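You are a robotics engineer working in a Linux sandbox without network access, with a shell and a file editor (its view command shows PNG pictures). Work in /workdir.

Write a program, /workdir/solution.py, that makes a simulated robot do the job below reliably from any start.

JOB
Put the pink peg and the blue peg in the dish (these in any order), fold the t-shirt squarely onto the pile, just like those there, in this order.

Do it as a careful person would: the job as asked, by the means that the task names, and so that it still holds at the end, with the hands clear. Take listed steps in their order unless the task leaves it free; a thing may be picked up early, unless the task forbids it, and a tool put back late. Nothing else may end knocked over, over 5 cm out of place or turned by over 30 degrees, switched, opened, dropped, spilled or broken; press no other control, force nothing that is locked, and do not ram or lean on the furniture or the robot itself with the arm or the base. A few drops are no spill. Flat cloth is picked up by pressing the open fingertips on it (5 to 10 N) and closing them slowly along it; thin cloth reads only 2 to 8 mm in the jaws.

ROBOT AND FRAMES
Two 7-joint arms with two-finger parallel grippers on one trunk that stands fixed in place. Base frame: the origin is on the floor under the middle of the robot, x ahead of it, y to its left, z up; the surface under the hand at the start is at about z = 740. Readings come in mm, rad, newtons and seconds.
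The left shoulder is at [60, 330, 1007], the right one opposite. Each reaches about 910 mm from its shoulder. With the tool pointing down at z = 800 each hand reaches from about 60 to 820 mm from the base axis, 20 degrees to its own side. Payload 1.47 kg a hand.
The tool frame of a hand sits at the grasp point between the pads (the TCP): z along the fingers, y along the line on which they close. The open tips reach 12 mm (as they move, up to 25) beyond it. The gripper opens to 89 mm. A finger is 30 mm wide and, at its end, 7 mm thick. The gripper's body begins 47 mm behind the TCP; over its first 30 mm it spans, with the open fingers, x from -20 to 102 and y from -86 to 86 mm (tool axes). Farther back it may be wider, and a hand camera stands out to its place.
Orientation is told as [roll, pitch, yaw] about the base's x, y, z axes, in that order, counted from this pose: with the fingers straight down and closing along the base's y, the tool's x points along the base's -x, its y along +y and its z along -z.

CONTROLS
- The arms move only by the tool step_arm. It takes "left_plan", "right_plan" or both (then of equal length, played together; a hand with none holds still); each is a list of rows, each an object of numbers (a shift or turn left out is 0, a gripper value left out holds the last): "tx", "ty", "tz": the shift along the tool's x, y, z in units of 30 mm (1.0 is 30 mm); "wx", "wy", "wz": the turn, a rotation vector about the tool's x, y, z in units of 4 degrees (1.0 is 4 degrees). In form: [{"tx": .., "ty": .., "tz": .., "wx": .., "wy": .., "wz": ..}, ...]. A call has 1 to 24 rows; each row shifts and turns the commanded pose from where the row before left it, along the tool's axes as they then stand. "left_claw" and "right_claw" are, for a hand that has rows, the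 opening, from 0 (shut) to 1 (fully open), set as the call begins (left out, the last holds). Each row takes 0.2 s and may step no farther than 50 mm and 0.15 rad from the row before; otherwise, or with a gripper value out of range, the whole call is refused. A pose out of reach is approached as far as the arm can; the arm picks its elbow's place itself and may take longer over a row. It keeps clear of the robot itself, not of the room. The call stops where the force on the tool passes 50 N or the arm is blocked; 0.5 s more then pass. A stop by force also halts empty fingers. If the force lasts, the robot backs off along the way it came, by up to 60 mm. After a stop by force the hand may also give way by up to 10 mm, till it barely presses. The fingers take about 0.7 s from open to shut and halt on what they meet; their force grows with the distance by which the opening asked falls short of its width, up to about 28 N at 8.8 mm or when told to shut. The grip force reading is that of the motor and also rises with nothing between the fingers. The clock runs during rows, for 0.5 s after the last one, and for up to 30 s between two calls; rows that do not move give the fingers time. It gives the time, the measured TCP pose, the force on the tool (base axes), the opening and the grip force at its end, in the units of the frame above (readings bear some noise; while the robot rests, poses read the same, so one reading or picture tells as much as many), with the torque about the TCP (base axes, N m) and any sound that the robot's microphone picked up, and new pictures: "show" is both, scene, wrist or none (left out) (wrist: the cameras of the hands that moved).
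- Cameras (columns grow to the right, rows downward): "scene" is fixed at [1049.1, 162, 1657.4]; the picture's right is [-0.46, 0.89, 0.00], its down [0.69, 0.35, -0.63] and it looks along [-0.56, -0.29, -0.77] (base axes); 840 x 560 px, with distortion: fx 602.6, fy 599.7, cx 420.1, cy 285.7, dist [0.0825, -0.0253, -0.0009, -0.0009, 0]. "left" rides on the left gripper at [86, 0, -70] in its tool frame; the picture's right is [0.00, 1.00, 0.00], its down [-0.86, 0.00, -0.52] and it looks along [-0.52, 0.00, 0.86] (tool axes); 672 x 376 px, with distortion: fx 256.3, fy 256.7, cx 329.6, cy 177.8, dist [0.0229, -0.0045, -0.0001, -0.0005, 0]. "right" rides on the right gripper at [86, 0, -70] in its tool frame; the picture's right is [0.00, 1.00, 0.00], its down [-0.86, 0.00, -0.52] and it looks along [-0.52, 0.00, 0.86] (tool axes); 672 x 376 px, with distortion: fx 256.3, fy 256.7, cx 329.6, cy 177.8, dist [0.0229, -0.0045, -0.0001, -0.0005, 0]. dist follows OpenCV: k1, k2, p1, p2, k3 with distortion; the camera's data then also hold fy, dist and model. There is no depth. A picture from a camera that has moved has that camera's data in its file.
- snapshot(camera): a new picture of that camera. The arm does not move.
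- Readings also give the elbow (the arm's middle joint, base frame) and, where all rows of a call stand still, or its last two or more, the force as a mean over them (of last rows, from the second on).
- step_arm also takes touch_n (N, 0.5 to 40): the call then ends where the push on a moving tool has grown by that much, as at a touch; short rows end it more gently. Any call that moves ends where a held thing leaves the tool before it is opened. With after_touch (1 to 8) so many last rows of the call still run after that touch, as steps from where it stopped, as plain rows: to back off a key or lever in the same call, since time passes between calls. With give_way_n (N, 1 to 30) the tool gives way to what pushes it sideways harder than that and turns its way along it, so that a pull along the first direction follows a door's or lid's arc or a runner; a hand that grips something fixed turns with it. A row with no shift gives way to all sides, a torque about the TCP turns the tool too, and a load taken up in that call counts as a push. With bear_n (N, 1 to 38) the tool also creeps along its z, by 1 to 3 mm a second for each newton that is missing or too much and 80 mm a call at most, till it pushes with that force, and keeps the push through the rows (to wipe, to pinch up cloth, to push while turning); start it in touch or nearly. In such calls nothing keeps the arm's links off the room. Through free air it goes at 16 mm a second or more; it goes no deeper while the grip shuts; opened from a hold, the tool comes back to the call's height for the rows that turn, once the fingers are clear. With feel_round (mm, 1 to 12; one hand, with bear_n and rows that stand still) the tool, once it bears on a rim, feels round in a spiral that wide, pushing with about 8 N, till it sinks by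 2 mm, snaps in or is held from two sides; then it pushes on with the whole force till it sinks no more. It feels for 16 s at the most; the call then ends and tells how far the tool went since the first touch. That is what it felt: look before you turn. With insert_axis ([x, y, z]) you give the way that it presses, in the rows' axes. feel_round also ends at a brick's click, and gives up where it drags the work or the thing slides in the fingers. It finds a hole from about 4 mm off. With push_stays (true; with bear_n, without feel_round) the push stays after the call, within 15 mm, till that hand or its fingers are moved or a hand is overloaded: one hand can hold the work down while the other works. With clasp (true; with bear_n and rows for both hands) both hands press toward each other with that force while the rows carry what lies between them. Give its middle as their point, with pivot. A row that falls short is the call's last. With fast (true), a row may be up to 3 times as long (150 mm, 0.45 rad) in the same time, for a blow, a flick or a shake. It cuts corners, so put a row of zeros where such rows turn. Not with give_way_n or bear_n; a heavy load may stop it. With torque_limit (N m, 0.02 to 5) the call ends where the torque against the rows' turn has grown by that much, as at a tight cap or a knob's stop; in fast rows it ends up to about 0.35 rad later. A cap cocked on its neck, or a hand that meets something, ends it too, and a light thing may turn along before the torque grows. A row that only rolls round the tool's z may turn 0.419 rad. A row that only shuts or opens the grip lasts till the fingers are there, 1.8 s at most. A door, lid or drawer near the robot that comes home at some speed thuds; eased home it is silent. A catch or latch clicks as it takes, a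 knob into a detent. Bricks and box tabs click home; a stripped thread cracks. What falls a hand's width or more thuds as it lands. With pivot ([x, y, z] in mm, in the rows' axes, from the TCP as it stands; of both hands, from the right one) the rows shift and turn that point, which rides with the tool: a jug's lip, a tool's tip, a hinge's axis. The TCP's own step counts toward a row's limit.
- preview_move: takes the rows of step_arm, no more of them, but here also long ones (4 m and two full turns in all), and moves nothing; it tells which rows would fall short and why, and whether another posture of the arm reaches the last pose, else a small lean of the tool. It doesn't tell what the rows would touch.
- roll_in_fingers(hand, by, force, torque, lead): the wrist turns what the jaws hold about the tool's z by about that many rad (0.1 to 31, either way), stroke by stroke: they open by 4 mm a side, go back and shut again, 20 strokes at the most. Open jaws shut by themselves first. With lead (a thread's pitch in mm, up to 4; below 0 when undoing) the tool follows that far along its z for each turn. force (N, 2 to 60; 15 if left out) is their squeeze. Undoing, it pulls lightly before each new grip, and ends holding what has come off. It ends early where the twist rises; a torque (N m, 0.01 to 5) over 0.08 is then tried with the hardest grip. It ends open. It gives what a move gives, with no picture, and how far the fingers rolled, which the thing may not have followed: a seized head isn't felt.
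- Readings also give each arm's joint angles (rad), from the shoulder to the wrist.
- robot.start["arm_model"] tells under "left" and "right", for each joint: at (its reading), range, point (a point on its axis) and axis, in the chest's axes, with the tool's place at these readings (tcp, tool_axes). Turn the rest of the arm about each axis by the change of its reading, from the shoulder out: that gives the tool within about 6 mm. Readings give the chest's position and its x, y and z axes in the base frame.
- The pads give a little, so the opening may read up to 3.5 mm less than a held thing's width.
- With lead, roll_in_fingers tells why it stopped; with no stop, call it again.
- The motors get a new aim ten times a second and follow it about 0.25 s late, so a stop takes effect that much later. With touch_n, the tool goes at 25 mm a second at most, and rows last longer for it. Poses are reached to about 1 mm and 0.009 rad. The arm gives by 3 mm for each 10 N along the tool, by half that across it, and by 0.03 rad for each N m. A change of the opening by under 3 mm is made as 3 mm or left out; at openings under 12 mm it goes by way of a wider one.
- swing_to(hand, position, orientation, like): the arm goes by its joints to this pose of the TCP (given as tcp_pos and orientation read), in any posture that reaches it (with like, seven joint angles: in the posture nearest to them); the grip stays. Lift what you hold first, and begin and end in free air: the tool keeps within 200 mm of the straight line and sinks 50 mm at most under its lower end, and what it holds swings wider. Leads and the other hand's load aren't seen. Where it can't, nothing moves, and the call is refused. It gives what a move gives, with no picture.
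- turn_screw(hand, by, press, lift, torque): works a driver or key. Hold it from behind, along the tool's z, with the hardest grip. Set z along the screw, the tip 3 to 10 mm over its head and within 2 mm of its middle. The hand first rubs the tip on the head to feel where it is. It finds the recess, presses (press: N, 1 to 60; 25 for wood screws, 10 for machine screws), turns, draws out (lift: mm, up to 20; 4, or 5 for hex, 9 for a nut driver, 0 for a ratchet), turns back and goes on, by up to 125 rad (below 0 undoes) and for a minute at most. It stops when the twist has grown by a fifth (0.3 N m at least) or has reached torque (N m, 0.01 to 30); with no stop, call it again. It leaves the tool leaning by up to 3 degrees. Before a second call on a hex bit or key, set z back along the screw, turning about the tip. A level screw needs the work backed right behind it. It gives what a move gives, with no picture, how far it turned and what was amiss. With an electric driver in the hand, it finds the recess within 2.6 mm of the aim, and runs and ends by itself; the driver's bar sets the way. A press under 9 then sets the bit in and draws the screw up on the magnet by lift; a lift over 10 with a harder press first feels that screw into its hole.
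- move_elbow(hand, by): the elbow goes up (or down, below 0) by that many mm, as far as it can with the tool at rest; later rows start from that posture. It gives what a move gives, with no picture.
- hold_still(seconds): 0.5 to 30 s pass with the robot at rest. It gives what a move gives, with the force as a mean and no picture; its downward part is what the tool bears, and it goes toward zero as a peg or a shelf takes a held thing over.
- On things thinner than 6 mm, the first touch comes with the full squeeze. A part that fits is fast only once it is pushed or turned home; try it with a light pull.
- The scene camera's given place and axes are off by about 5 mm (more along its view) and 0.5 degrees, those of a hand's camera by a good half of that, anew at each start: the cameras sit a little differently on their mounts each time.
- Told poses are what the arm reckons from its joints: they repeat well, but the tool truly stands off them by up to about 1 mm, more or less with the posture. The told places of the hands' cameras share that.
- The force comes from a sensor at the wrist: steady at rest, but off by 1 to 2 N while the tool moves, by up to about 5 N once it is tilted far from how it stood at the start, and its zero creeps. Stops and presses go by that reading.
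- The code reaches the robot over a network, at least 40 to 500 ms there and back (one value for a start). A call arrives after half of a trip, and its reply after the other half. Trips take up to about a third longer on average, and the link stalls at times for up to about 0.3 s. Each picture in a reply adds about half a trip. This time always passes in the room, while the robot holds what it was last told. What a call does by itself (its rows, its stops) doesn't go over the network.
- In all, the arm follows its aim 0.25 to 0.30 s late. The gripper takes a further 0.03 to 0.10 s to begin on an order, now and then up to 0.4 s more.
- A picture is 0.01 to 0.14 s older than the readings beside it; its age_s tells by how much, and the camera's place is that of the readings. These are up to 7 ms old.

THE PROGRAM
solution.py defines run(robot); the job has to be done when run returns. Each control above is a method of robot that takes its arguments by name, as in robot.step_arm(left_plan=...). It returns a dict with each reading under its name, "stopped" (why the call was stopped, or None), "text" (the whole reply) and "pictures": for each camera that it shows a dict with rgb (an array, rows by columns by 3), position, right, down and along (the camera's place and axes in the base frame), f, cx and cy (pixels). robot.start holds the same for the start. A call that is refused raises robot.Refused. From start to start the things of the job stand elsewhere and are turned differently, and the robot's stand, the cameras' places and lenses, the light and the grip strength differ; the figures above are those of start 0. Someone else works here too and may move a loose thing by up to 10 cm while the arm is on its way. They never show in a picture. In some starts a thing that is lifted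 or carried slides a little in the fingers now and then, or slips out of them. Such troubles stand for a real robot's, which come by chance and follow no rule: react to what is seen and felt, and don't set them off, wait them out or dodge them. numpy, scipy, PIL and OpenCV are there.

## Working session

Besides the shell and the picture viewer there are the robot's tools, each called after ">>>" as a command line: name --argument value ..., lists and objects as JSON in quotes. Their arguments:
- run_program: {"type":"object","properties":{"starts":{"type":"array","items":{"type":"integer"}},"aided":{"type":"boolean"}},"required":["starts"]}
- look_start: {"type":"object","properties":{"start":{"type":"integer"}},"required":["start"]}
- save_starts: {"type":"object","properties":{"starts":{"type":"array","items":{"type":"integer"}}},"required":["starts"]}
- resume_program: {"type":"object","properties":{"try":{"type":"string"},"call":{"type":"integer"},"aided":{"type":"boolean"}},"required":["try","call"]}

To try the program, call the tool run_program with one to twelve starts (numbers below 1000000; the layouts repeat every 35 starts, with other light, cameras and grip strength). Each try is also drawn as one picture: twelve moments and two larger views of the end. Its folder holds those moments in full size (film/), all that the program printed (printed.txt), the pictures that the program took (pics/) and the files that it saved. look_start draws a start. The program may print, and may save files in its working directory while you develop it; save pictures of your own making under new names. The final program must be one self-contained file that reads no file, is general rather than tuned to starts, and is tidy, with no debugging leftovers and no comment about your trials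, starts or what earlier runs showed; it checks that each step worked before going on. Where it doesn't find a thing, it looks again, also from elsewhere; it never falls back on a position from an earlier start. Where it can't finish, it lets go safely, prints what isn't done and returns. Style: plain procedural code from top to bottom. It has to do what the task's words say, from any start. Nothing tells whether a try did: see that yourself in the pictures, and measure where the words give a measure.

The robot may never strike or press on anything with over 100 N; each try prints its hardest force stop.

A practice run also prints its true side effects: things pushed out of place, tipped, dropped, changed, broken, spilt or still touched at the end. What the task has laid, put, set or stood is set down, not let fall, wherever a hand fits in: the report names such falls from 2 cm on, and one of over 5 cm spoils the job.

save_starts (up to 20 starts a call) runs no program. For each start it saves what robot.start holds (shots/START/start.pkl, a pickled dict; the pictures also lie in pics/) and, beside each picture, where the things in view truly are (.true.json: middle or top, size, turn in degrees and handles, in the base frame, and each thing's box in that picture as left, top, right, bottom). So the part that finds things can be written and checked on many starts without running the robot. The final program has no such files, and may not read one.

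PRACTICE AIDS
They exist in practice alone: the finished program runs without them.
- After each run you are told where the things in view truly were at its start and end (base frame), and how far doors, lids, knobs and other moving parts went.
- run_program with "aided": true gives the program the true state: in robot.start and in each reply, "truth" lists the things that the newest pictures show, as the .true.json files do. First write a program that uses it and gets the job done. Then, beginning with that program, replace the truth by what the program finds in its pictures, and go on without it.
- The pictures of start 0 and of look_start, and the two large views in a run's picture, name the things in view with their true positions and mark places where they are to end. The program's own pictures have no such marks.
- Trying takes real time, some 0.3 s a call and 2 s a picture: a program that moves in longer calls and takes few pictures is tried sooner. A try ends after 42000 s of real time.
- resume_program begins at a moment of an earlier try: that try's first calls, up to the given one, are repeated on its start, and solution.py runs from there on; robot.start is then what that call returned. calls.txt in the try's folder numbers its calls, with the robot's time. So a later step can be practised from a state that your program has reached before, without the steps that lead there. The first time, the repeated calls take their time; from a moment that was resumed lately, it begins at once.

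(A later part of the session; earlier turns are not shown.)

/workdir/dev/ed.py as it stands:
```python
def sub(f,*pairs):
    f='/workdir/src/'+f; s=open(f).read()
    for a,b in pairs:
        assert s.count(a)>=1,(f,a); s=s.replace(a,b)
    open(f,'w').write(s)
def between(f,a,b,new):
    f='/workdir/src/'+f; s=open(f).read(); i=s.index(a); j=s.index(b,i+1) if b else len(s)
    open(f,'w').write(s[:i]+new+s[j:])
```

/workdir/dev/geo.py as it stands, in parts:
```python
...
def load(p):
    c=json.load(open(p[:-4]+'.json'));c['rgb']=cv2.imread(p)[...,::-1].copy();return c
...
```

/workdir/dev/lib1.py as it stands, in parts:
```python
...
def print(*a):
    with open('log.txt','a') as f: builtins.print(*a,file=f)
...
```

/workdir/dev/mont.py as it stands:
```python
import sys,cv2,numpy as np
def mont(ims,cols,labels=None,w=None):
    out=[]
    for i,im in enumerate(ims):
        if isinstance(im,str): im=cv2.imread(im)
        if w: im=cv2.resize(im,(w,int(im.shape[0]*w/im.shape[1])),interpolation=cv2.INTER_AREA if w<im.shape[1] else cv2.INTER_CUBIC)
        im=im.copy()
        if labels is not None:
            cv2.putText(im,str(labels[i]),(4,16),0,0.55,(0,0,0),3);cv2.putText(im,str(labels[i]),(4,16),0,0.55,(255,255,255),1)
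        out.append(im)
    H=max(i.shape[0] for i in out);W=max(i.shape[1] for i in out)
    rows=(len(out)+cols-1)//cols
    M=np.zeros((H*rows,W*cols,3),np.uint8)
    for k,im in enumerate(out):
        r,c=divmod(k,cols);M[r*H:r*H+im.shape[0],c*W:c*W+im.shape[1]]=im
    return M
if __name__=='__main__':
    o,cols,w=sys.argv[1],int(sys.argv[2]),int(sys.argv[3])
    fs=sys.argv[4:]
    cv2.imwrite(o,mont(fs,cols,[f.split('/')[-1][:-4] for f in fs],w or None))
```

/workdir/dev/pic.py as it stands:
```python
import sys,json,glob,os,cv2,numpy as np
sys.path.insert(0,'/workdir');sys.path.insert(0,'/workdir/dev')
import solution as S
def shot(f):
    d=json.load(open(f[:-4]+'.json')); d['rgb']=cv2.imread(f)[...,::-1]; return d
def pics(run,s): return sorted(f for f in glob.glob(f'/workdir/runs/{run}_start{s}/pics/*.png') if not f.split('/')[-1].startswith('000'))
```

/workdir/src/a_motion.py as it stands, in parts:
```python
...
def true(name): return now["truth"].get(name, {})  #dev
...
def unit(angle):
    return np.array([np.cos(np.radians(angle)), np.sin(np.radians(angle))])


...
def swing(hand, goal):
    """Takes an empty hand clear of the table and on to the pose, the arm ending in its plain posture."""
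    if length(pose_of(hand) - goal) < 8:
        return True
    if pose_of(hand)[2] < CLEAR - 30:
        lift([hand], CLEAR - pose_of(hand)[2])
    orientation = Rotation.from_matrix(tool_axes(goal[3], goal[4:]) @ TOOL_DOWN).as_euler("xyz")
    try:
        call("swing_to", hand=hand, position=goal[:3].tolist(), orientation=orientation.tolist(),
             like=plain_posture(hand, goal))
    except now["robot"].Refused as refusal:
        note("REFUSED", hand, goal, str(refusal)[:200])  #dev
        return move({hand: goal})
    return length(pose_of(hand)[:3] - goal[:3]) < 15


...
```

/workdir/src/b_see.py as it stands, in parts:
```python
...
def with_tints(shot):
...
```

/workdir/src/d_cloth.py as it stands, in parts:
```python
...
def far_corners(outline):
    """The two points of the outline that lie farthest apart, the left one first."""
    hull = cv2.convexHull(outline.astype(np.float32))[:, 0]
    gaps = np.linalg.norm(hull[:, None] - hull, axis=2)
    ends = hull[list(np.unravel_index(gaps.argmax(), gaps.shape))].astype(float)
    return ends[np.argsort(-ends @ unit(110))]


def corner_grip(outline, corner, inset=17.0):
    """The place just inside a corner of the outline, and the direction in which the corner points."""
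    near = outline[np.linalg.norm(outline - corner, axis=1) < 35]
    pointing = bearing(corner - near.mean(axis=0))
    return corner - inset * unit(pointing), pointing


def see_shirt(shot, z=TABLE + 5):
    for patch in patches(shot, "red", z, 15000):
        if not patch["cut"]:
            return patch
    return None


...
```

View /workdir/viz/a.jpg

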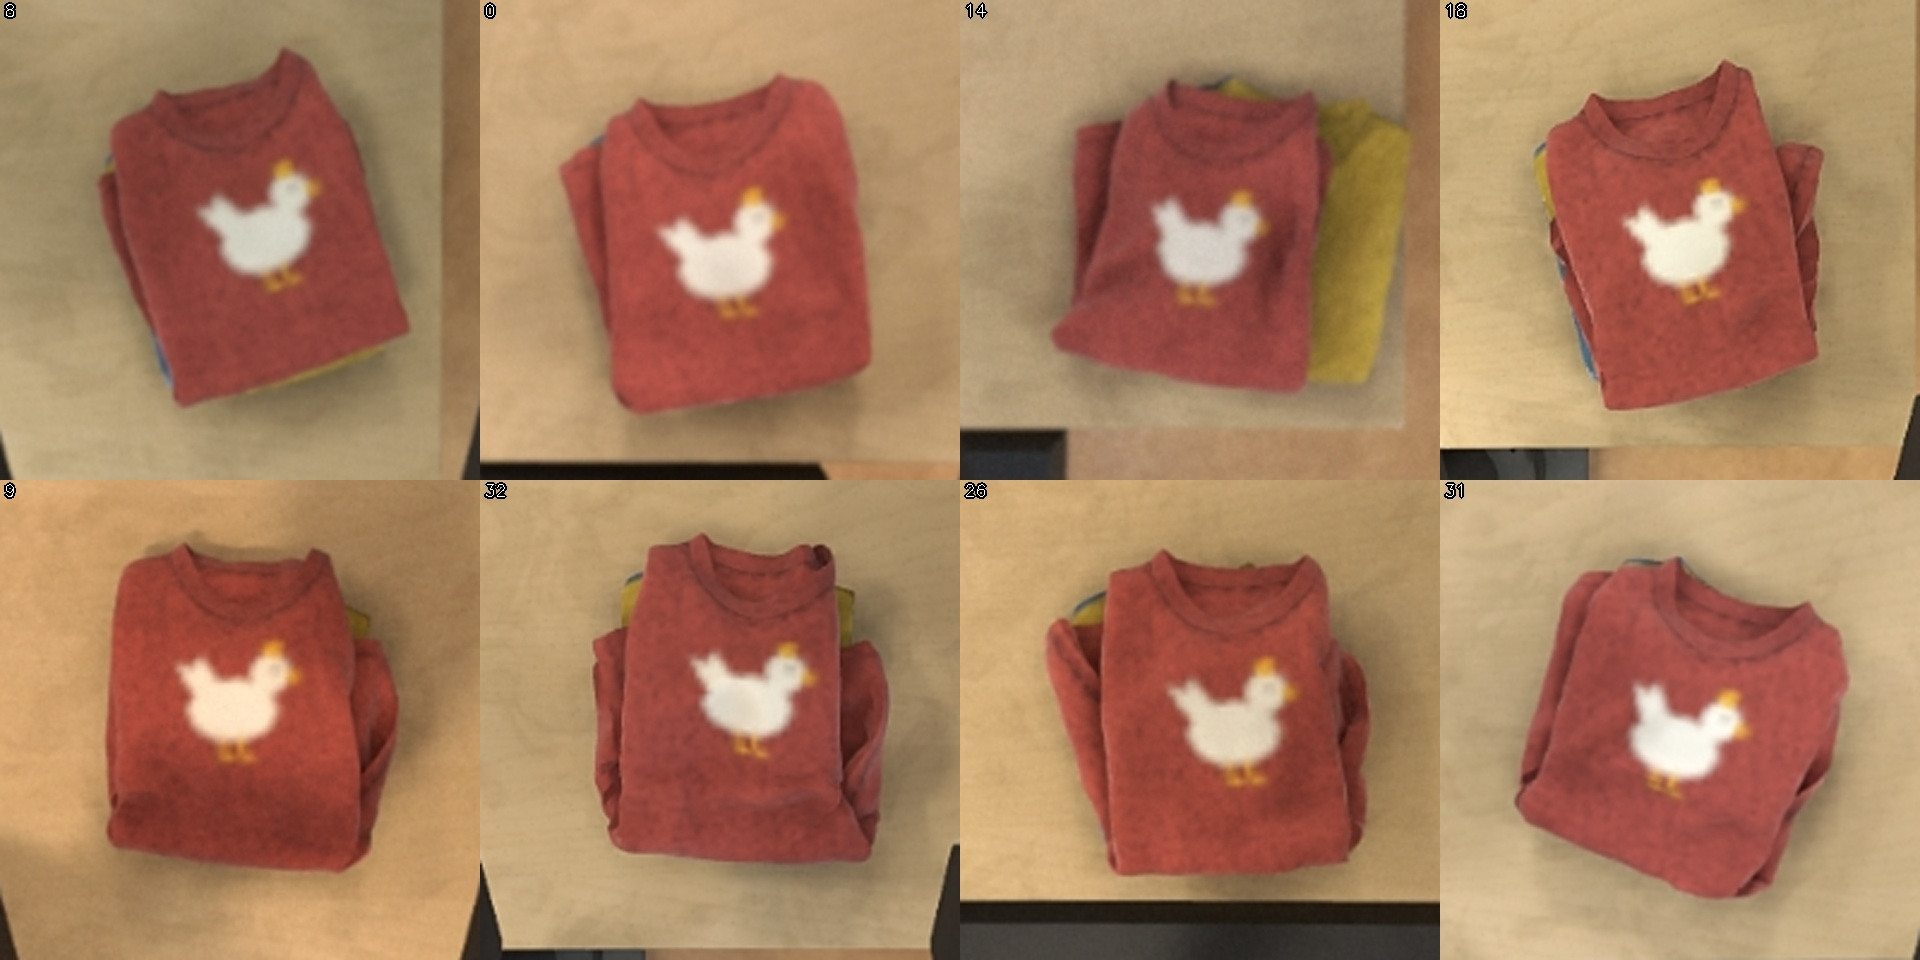

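View /workdir/runs/011_start0/film.png

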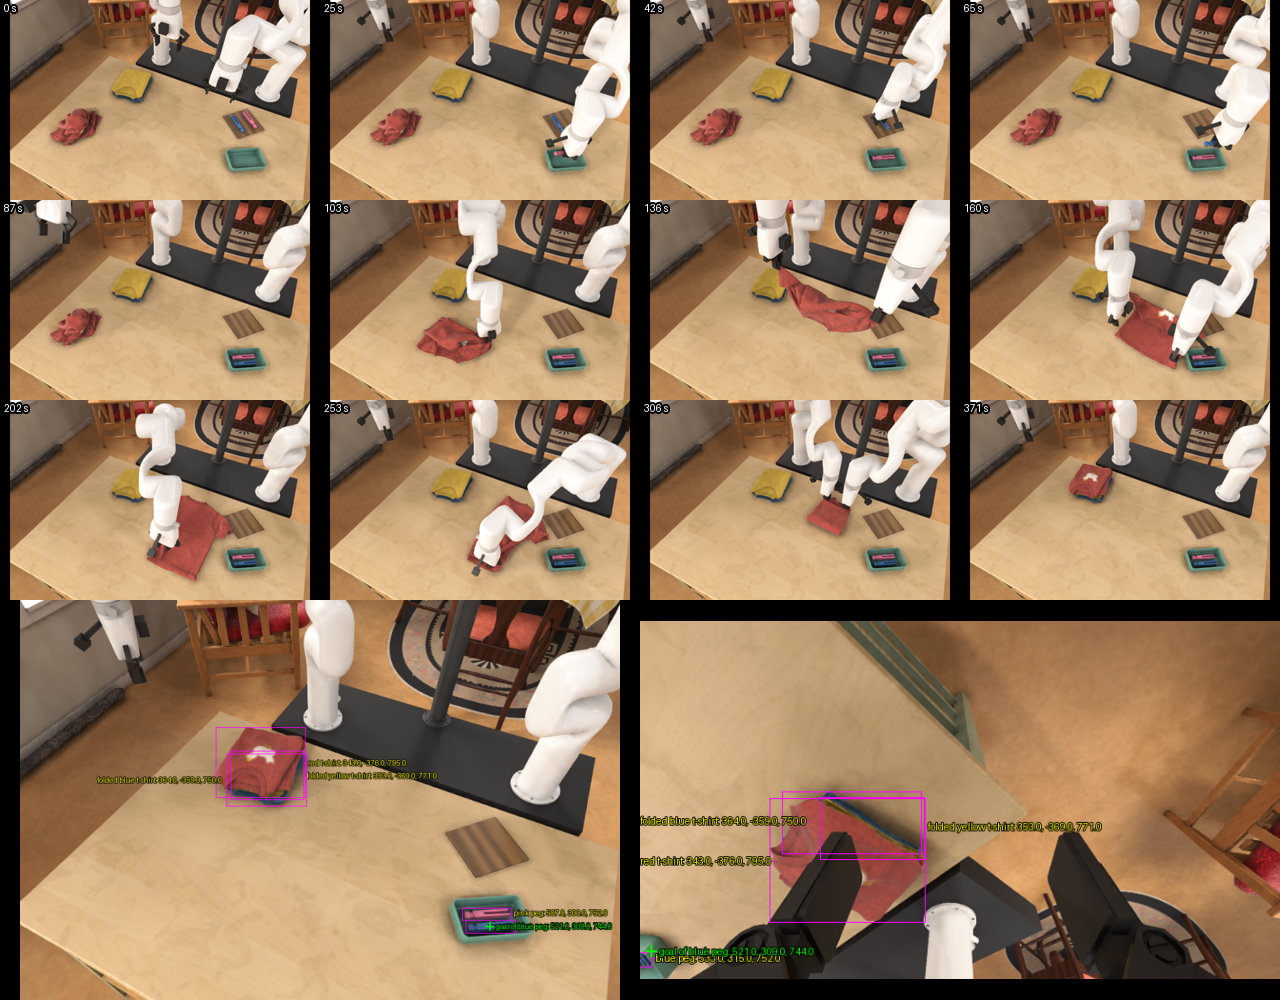

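```bash
cd /workdir && cat > dev/crop.py <<'E'
import sys,glob;sys.path.insert(0,'/workdir/dev')
from mont import *
# crop.py run tag cols y0 y1 x0 x1 scale starts
run,tag,cols=sys.argv[1],sys.argv[2],int(sys.argv[3]); y0,y1,x0,x1=map(int,sys.argv[4:8]); sc=float(sys.argv[8])
ims=[];lab=[]
for s in sys.argv[9:]:
  for t in tag.split(','):
    f=sorted(glob.glob(f'/workdir/runs/{run}_start{s}/x_{t}*.png'))
    if not f: continue
    im=cv2.imread(f[0])[y0:y1,x0:x1]
    l=cv2.cvtColor(im,cv2.COLOR_BGR2LAB); l[...,0]=cv2.createCLAHE(2.5,(3,3)).apply(l[...,0]); im=cv2.cvtColor(l,cv2.COLOR_LAB2BGR)
    ims.append(cv2.resize(im,None,fx=sc,fy=sc,interpolation=cv2.INTER_CUBIC));lab.append(s+' '+t)
cv2.imwrite('/workdir/viz/a.jpg',mont(ims,cols,lab,ims[0].shape[1]))
E
python dev/crop.py 011 F,flat 4 130 320 10 290 1.7 0 18 9 14 32 30; grep -E "^LOOK" runs/011_start18/log.txt | cut -c1-200; python - <<'E'
import json,glob
f=sorted(glob.glob('/workdir/shots/0/pics/*.true.json'))
for g in f[:3]:
    for t in json.load(open(g)):
        if 'shirt' in t['name']: print(g[-22:],t)
E
```

```text
LOOK heap 1 [[646, -408, 741], [718, -398, 741], [777, -499, 741], [668, -326, 741]] [809, -422, 745] 0.2 851.0
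LOOK drag 2 [[588, -283, 742], [654, -253, 741], [757, -336, 748], [585, -33, 753]] [753, -183, 742] 0.4 808.0
LOOK F 3 [[615, 140, 742], [592, -168, 742], [327, -235, 742], [361, 189, 766]] [443, -18, 746] 0.6 781.0
LOOK flat 4 [[696, 127, 743], [708, -188, 746], [402, -205, 741], [391, 163, 752]] [285, -43, 742] 0.9 765.0
LOOK sider2 5 [[696, 127, 744], [652, -182, 742], [393, -45, 761], [391, 163, 752]] [286, -45, 742] 0.7 775.0
LOOK sider3 6 [[705, 120, 744], [660, -168, 743], [393, -45, 761], [392, 162, 752]] [286, -45, 742] 0.7 775.0
LOOK sidel2 7 [[672, 80, 743], [660, -168, 743], [390, -47, 751], [389, -57, 753]] [287, -44, 742] 0.5 779.0
LOOK sidel3 8 [[680, 74, 749], [660, -169, 743], [391, -47, 751], [390, -57, 753]] [287, -44, 742] 0.5 779.0
LOOK fold 9 [[313, 77, 747], [343, -159, 742], [398, -50, 750], [394, -58, 751]] [295, -40, 742] 0.3 781.0
LOOK pile 10 [[452, -328, 788], [469, -502, 794], [420, -424, 806], [409, -436, 802]] [510, -389, 783] 0.3 822.0Traceback (most recent call last):
  File "<stdin>", line 5, in <module>
TypeError: string indices must be integers, not 'str'
```

View /workdir/viz/a.jpg

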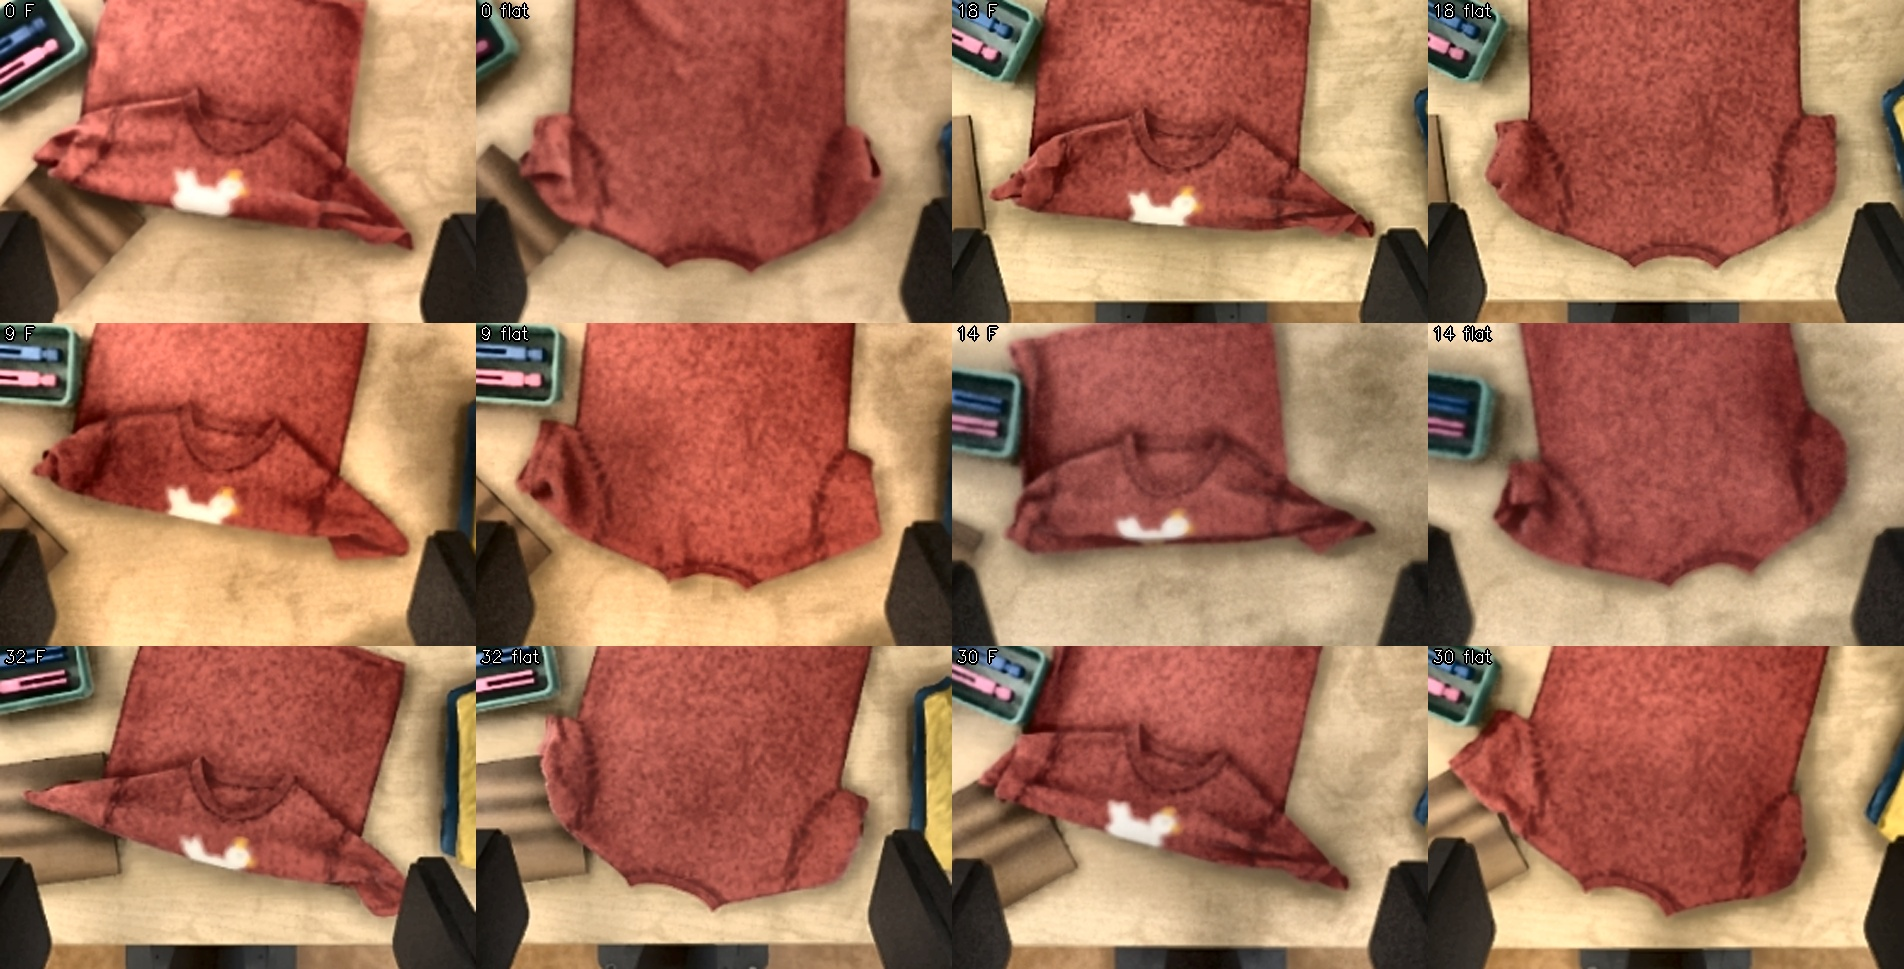

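```bash
cd /workdir && cat > dev/heapv.py <<'E'
import sys,re;sys.path.insert(0,'/workdir/dev')
from pic import *
from mont import mont
run=sys.argv[1]; ims=[];lab=[]
for s in sys.argv[2:]:
    L=open(f'/workdir/runs/{run}_start{s}/log.txt').read().split('\n')
    i=[k for k,l in enumerate(L) if l.startswith('SLEEVES')][0]
    n=[int(l.split()[0][1:]) for l in L[:i] if 'PIC' in l][-1]
    f=glob.glob(f'/workdir/runs/{run}_start{s}/pics/{n:03d}_*.png')[0]
    sh=S.with_tints(shot(f)); o=S.see_shirt(sh)['outline']; c=(o.min(0)+o.max(0))/2
    k=0.8; N=480
    u,v=np.meshgrid(np.arange(N),np.arange(N)); X=c[0]+(N/2-v)*k; Y=c[1]+(N/2-u)*k
    off=np.dstack([X,Y,np.full_like(X,745)])-sh['position']; a,b,d=(off@np.array(sh[q]) for q in('right','down','along')); a/=d;b/=d; r=a*a+b*b; D=sh['dist']; rad=1+r*(D[0]+r*D[1])
    im=cv2.remap(np.ascontiguousarray(sh['rgb'][...,::-1]),(sh['cx']+sh['f']*a*rad).astype('f4'),(sh['cy']+sh['f']*b*rad).astype('f4'),cv2.INTER_CUBIC)
    l=cv2.cvtColor(im,cv2.COLOR_BGR2LAB); l[...,0]=cv2.createCLAHE(2.0,(3,3)).apply(l[...,0]); im=cv2.cvtColor(l,cv2.COLOR_LAB2BGR)
    px=lambda p:(int(N/2-(p[1]-c[1])/k),int(N/2-(p[0]-c[0])/k))
    for cor in S.far_corners(o):
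        g,h=S.corner_grip(o,cor); cv2.line(im,px(g+22*S.unit(h+90)),px(g-22*S.unit(h+90)),(0,255,0),1)
    lk=[l for l in L[:i] if l.startswith('LOOK')][-1]; P=np.array(re.findall(r'-?\d+',lk[lk.index('[['):])[:15],float).reshape(5,3)
    for j,p in enumerate(P): cv2.putText(im,str(j),px(p),0,0.5,(255,255,0),1); cv2.circle(im,px(p),2,(255,255,0),-1)
    ims.append(im);lab.append(s+' '+lk.split()[1])
cv2.imwrite('/workdir/viz/a.jpg',mont(ims,4,lab,480))
E
python dev/heapv.py 011 32 26 30 31 0 18 9 8
```

```text
Traceback (most recent call last):
  File "/workdir/dev/heapv.py", line 9, in <module>
    f=glob.glob(f'/workdir/runs/{run}_start{s}/pics/{n:03d}_*.png')[0]
      ~~~~~~~~~~~~~~~~~~~~~~~~~~~~~~~~~~~~~~~~~~~~~~~~~~~~~~~~~~~~~^^^
IndexError: list index out of range
```

View /workdir/viz/a.jpg

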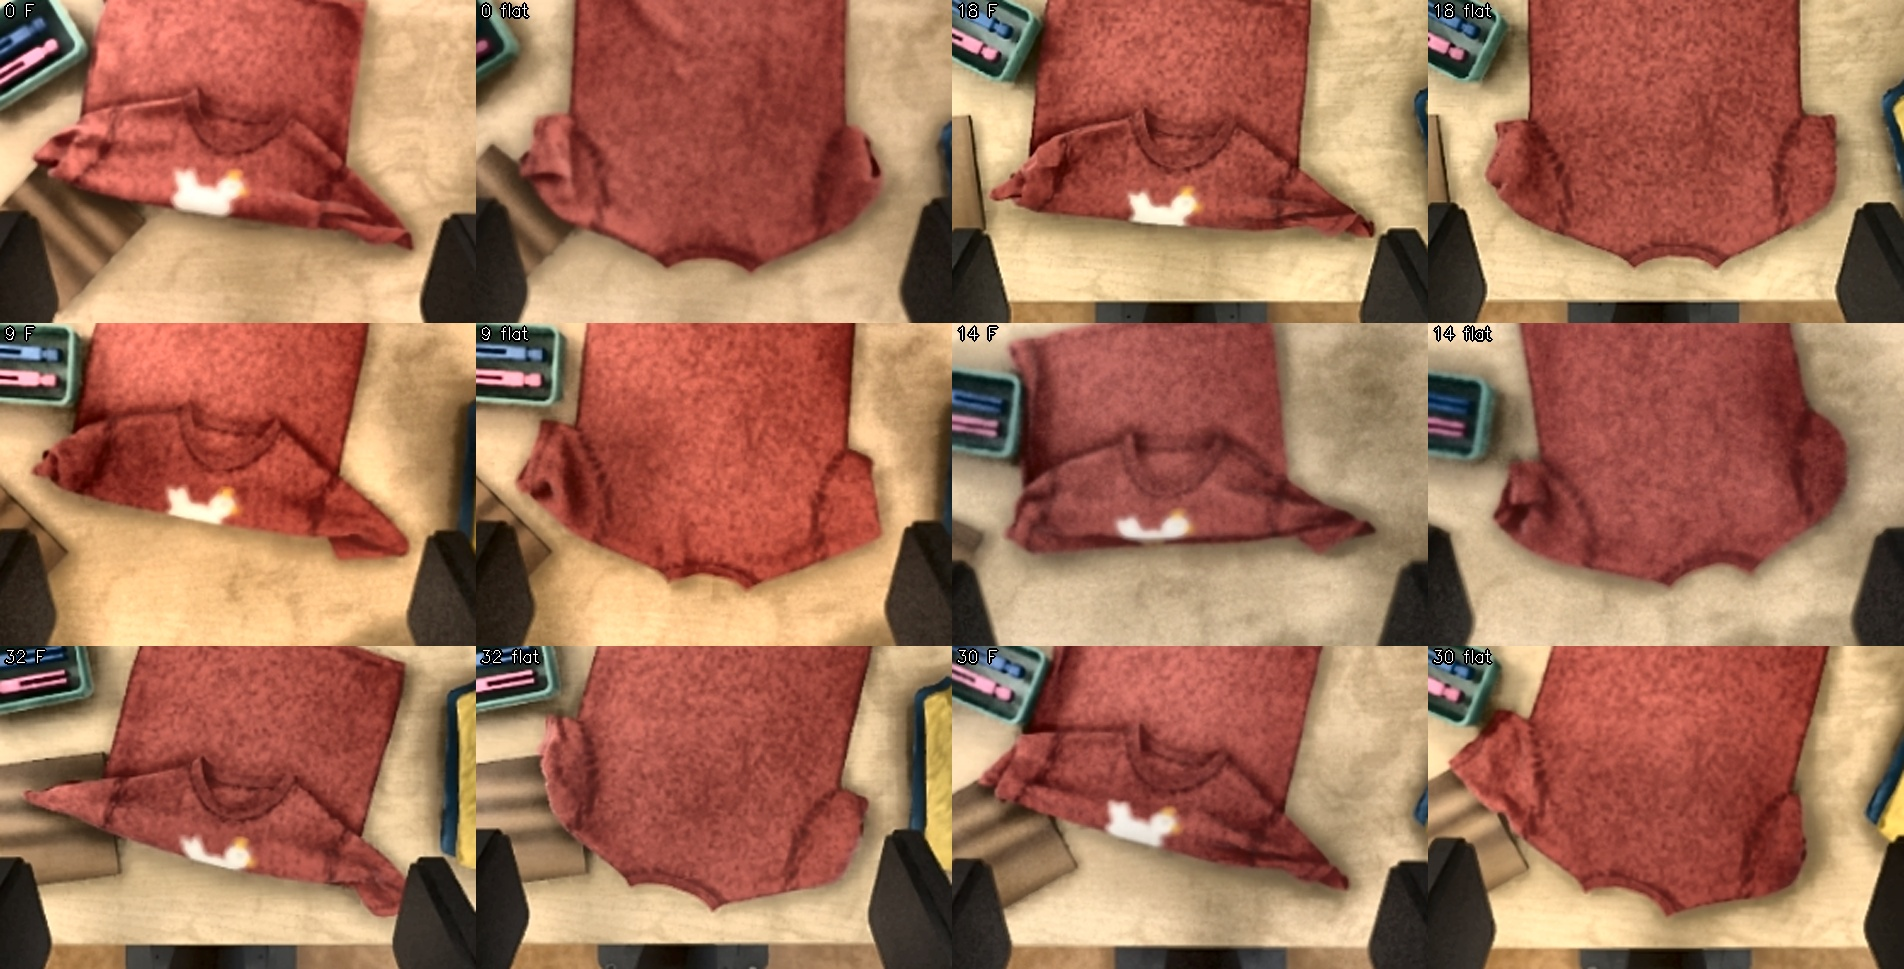

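```bash
cd /workdir && rm -f viz/a.jpg && PYTHONPATH=dev python - <<'E'
from ed import *
sub('dev/heapv.py',("f=glob.glob(f'/workdir/runs/{run}_start{s}/pics/{n:03d}_*.png')[0]","f=pics(run,s)[sum('PIC' in l for l in L[:i])-1]"))
E
python dev/heapv.py 011 32 26 30 31 0 18 9 8
```

```text
Traceback (most recent call last):
  File "<stdin>", line 2, in <module>
  File "/workdir/dev/ed.py", line 2, in sub
    f='/workdir/src/'+f; s=open(f).read()
                           ~~~~^^^
FileNotFoundError: [Errno 2] No such file or directory: '/workdir/src/dev/heapv.py'
Traceback (most recent call last):
  File "/workdir/dev/heapv.py", line 9, in <module>
    f=glob.glob(f'/workdir/runs/{run}_start{s}/pics/{n:03d}_*.png')[0]
      ~~~~~~~~~~~~~~~~~~~~~~~~~~~~~~~~~~~~~~~~~~~~~~~~~~~~~~~~~~~~~^^^
IndexError: list index out of range
```

View /workdir/viz/a.jpg

```text
The path /workdir/viz/a.jpg does not exist. Please provide a valid path.
```

```bash
cd /workdir && PYTHONPATH=dev python - <<'E'
from ed import *
sub('../dev/heapv.py',("f=glob.glob(f'/workdir/runs/{run}_start{s}/pics/{n:03d}_*.png')[0]","f=pics(run,s)[sum('PIC' in l for l in L[:i])-1]"))
E
python dev/heapv.py 011 32 26 30 31 0 18 9 8
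```

```text
(no output)
```

View /workdir/viz/a.jpg

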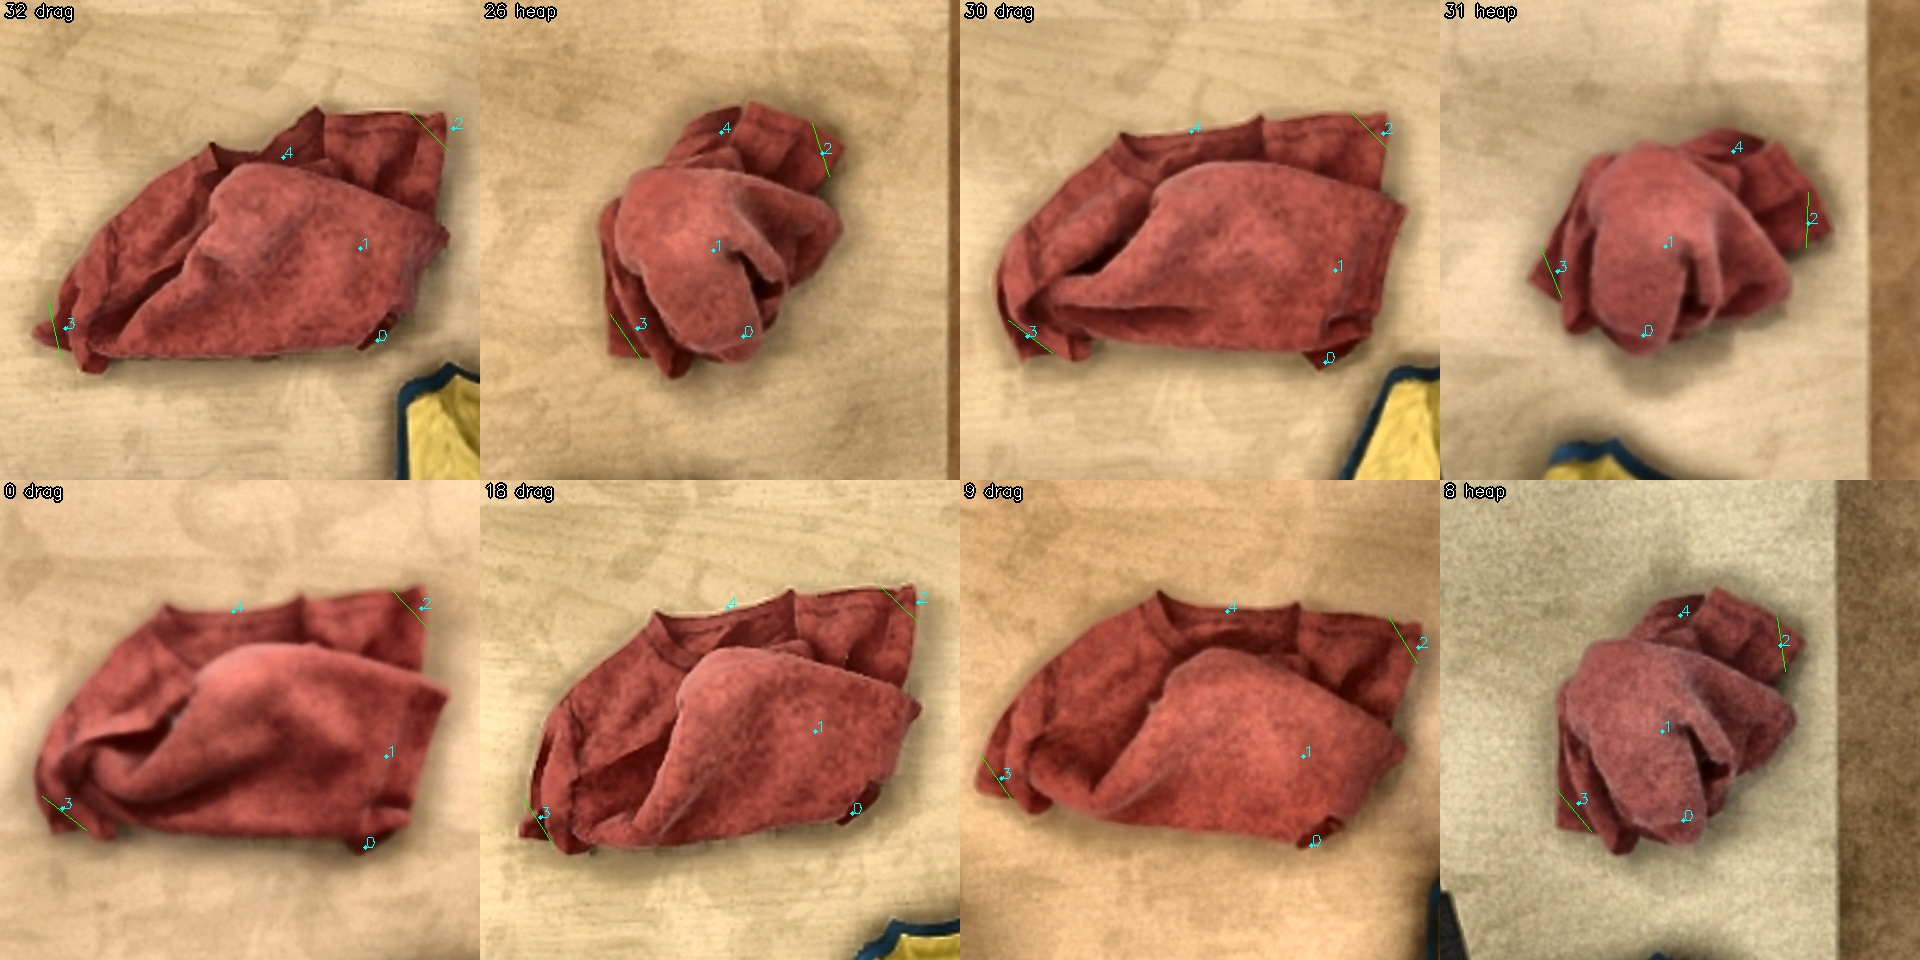

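```bash
cd /workdir && sed -n 25,88p src/z_exp8.py; ls runs/ | grep -E "^00[89]" | tr '\n' ' '; ls runs/008_start18 | tr '\n' ' '
```

```text
    o=shirt['outline']; B=o[np.argmax(o@unit(100))]; A=o[np.argmax(o@unit(-50))]; note('BA',B,A)
    U='aaabbbccddee'[k]
    if U=='e':
        N=np.array(true('red t-shirt')['neck'][:2]); d=unit(bearing(B-A)-15); inn=np.array([-d[1],d[0]])
        pinch({'left':(N+75*d+8*inn,bearing(d)),'right':(N-65*d+8*inn,bearing(-d))})
        hd={'left':90,'right':-90}
        carry(pair_route([pair(N,70,950),pair([630,yc],70,1210),pair([700,yc],72,1210),pair([660,yc],72,1120),pair([340,yc],72,810),pair([250,yc],72,752)]),hd)
        let_go(OUTWARD,(-15,0))
    else:
        pinch({'left':corner_grip(o,B),'right':corner_grip(o,A)})
        stretch_and_lay(yc,385)
        peek('2F',(480,yc)); Hc,u,v,N,H,Sl=frame()
        hd={'left':bearing(v),'right':bearing(-v)}
        if U=='d':
            pinch({h:(Hc+s*140*v+10*u,hd[h]) for h,s in OUTWARD.items()})
            carry(pair_route([pair([520,yc],140,900),pair([330,yc],142,1190),pair([300,yc],142,1190),pair([330,yc],142,1110),pair([580,yc],142,830),pair([660,yc],142,752)]),{'left':90,'right':-90})
            let_go(OUTWARD,(20,0))
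        else:
            inset,op,push,press={'a':(16,30,2,0.7),'b':(30,24,2,0.7),'c':(32,30,3,2)}[U]
            pinch({h:(N+s*100*v+inset*u,hd[h]) for h,s in OUTWARD.items()},op,push,press)
            goal=Hc+u*(410-inset+25)
            turn_over({h:goal+s*100*v for h,s in OUTWARD.items()},rise=0.7)
            let_go(OUTWARD,25*u)
    peek('3flat',(450,yc)); Hc,u,v,N,H,Sl=frame()
    if length(N-Hc)<340: print('not flat'); return
    mode=k%3
    for h,s in (('right',-1),('left',1)):
        i=0 if s>0 else 1
        if s>0: Sl=frame()[5]
        mirror=lambda p:p-2*((p-Hc)@v-s*93)*v
        hem=Hc+s*150*v+18*u; sl=Sl[i]
        hdg=bearing(-u)
        if mode==0:
            pinch({h:(sl,hdg),OTHER[h]:(hem,hdg)})
            turn_over({h:mirror(sl),OTHER[h]:mirror(hem)})
            let_go(OUTWARD,-s*20*v)
        else:
            for p in ([hem,sl] if mode==1 else [sl,hem]):
                pinch({h:(p,hdg)}); turn_over({h:mirror(p)}); let_go([h],-s*20*v)
                if s<0 and p is (hem if mode==1 else sl): peek('4a',(450,yc))
        peek('4'+h,(450,yc))
    Hc2,_,_,N,H,Sl=frame()
    shirt=see_shirt(picture('right' if yc<60 else 'left')); o=shirt['outline']
    u=unit(shirt['axis']); u=-u if u[0]>0 else u; v=np.array([u[1],-u[0]]); c=shirt['middle']; L=shirt['long']; note('STRIP',c,L,shirt['short'],shirt['axis'])
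    hd={'left':bearing(v),'right':bearing(-v)}
    hem=c-u*L/2; top=c+u*L/2
    pinch({h:(hem+s*65*v+10*u,hd[h]) for h,s in OUTWARD.items()})
    turn_over({h:top-u*(2*226-L+12)+s*65*v for h,s in OUTWARD.items()},rest=12)
    let_go(OUTWARD,25*u)
    shirt=see_shirt(peek('5packet',(400,yc))); frame(); o=shirt['outline']
    note('PACKET',shirt['middle'],shirt['long'],shirt['short'],shirt['axis'])
    c=shirt['middle']; edge=c+u*((o-c)@u).min()
    pile=see_pile(look('right',pile['middle'],380)); a=wrap(2*pile['axis'])/2; f=unit(a); near=pile['middle']-f*114.5
    prof=[(300,270),(280,205),(215,175),(70,50),(14,20)]
    if k%4==3:
        pinch({'right':(edge+12*u,hd['right'])},above=30)
        carry({'right':[[*(edge+60*u),900],[*(edge+100*u),1060],[*(near+f*300),1060]]+[[*(near+f*d),782+z] for d,z in prof]},{'right':a-90},step=35)
        let_go(['right'],-25*f,44)
    else:
        pinch({h:(edge+s*62*v+12*u,hd[h]) for h,s in OUTWARD.items()},above=30)
        carry(pair_route([pair(edge+60*u,62,900,bearing(v)),pair(edge+100*u,62,1060,bearing(v))]),step=35)
        carry(pair_route([pair(near+f*300,62,1060,a+90)]+[pair(near+f*d,62,782+z,a+90) for d,z in prof]),{'left':a+90,'right':a-90},step=35)
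        let_go(OUTWARD,-25*f,44)
    peek('6end',pile['middle']+[40,0]); frame()
008_start0 008_start12 008_start13 008_start15 008_start18 008_start20 008_start21 008_start30 008_start32 008_start4 008_start5 008_start7 009_start0 009_start14 009_start19 009_start26 009_start3 009_start31 calls.txt film film.png log.txt pics printed.txt solution.py x_1drag.png x_2F.png x_3flat.png x_4left.png x_4right.png x_5packet.png x_6end.png 
```

```bash
cd /workdir && rm -f viz/a.jpg && sed -n 12,24p src/z_exp8.py | grep -n "index" ; python dev/mont.py viz/a.jpg 6 300 $(for s in 0 4 5 7 12 13 15 18 20 21 30 32; do ls runs/008_start$s/x_3flat.png; done); for s in 0 4 5 7 12 13 15 18 20 21 30 32; do ls runs/008_start$s/x_3flat.png >/dev/null 2>&1 || echo no $s; done
```

```text
2:    k=LAY.index(start_no()%35)
```

View /workdir/viz/a.jpg

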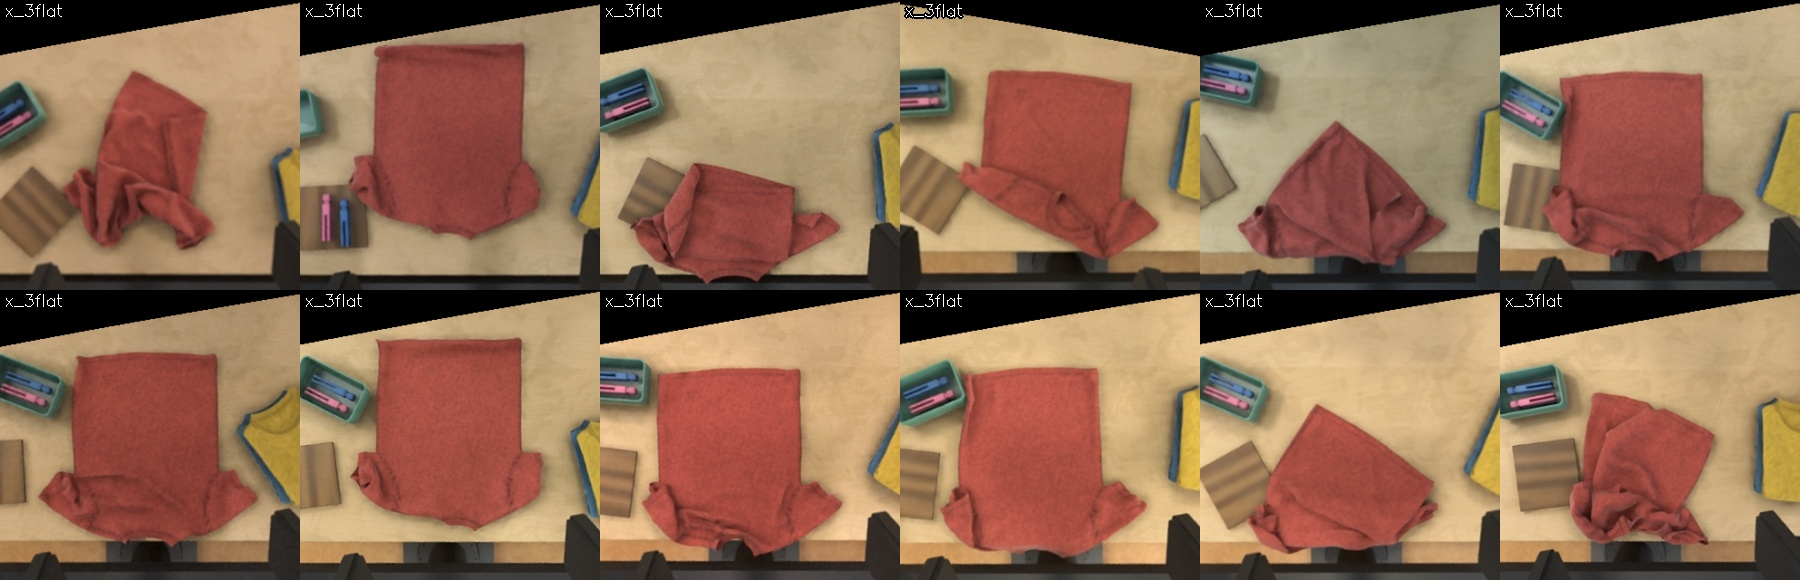

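```bash
cd /workdir && cat > dev/sidev.py <<'E'
import sys,glob;sys.path.insert(0,'/workdir/dev')
from mont import *
run=sys.argv[1]; ims=[];lab=[]
for s in sys.argv[2:]:
    im=cv2.imread(sorted(glob.glob(f'/workdir/runs/{run}_start{s}/film/*.png'))[-1]); I=im.astype(int)
    m=((I[...,2]-I[...,1]>55)&(I[...,2]-I[...,0]>55)&(I[...,0]-I[...,1]>-15)).astype('u1')
    m[:im.shape[0]//6]=0
    n,l,st,ce=cv2.connectedComponentsWithStats(cv2.morphologyEx(m,cv2.MORPH_CLOSE,np.ones((5,5)))); k=1+st[1:,4].argmax(); cx,cy=map(int,ce[k])
    r=im.shape[1]//11
    im=cv2.copyMakeBorder(im,r,r,r,r,0)[cy:cy+2*r,cx:cx+2*r]
    ims.append(cv2.resize(im,(400,400),interpolation=cv2.INTER_CUBIC));lab.append(s)
cv2.imwrite('/workdir/viz/a.jpg',mont(ims,4,lab,400))
E
rm -f viz/a.jpg; python dev/sidev.py 011 8 0 18 9; for s in 8 14 0 18 31 30 9 26 32; do echo $s $(grep HALF runs/011_start$s/log.txt) $(grep -E "^LOOK" runs/011_start$s/log.txt | awk '{print $2":"$NF}'); done; python -c "
import json;d=json.load(open('/workdir/shots/0/pics/000_scene.true.json'));print(d if not isinstance(d,dict) else {k:(v if k!='things' else [t for t in v if 'shirt' in t['name']]) for k,v in d.items()})" | cut -c1-2500
```

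```text
8 HALF 222 heap:851.0 F:777.0 flat:773.0 sider2:773.0 sider3:776.0 sidel2:776.0 sidel3:782.0 fold:782.0 pile:819.0
14 HALF 207 heap:851.0 drag:807.0 F:778.0 flat:769.0 sider2:769.0 sider3:777.0 sidel2:777.0 sidel3:776.0 fold:779.0 pile:819.0 pile:820.0 pile:819.0
0 HALF 222 heap:851.0 drag:803.0 F:780.0 flat:776.0 sider2:773.0 sider3:772.0 sidel2:771.0 sidel3:773.0 fold:779.0 pile:815.0
18 HALF 222 heap:851.0 drag:808.0 F:781.0 flat:765.0 sider2:775.0 sider3:775.0 sidel2:779.0 sidel3:779.0 fold:781.0 pile:822.0
31 HALF 214 heap:851.0 F:779.0 flat:772.0 sider1:782.0 sider2:780.0 sider3:780.0 sidel1:786.0 sidel2:780.0 sidel3:780.0 sidel3:780.0 fold:793.0 pile:816.0
30 HALF 215 heap:851.0 drag:804.0 F:780.0 flat:778.0 sider1:782.0 sider2:780.0 sider3:780.0 sidel1:783.0 sidel2:794.0 sidel3:793.0 fold:793.0 pile:827.0
9 HALF 221 heap:851.0 drag:801.0 F:778.0 flat:768.0 sider1:780.0 sider2:779.0 sider3:779.0 sidel1:778.0 sidel2:782.0 sidel3:782.0 fold:783.0 pile:819.0
26 HALF 243 heap:851.0 F:770.0 flat:772.0 sider1:779.0 sider2:779.0 sider3:776.0 sidel1:788.0 sidel2:789.0 sidel2:789.0 sidel3:773.0 fold:794.0 pile:827.0
32 HALF 243 heap:851.0 drag:806.0 F:775.0 flat:780.0 sider1:781.0 sider2:780.0 sider3:780.0 sidel1:776.0 sidel2:776.0 sidel2:776.0 sidel3:776.0 fold:781.0 pile:825.0
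{'time_s': 0.0, 'things': [{'name': 'red t-shirt', 'centre': [714.0, -459.0, 772.0], 'corners': [[601.0, -454.0, 744.0], [805.0, -548.0, 748.0], [822.0, -459.0, 742.0], [609.0, -397.0, 743.0]], 'top_z': 851.0, 'own_corners': [[643.0, -495.0, 741.0], [706.0, -459.0, 741.0], [799.0, -530.0, 741.0], [633.0, -411.0, 741.0]], 'lies_open': 0.21, 'neck': [800.0, -446.0, 745.0], 'box': [111, 303, 258, 408]}, {'name': 'folded yellow t-shirt', 'centre': [353.0, -369.0, 771.0], 'size': [189.0, 229.0, 21.0], 'yaw': -82.0, 'tilt': 0, 'foot_top_z': [761.0, 782.0], 'box': [282, 190, 397, 279]}, {'name': 'folded blue t-shirt', 'centre': [364.0, -359.0, 750.0], 'size': [189.0, 229.0, 21.0], 'yaw': -85.0, 'tilt': 0, 'foot_top_z': [738.0, 762.0], 'box': [284, 215, 401, 288]}]}
```

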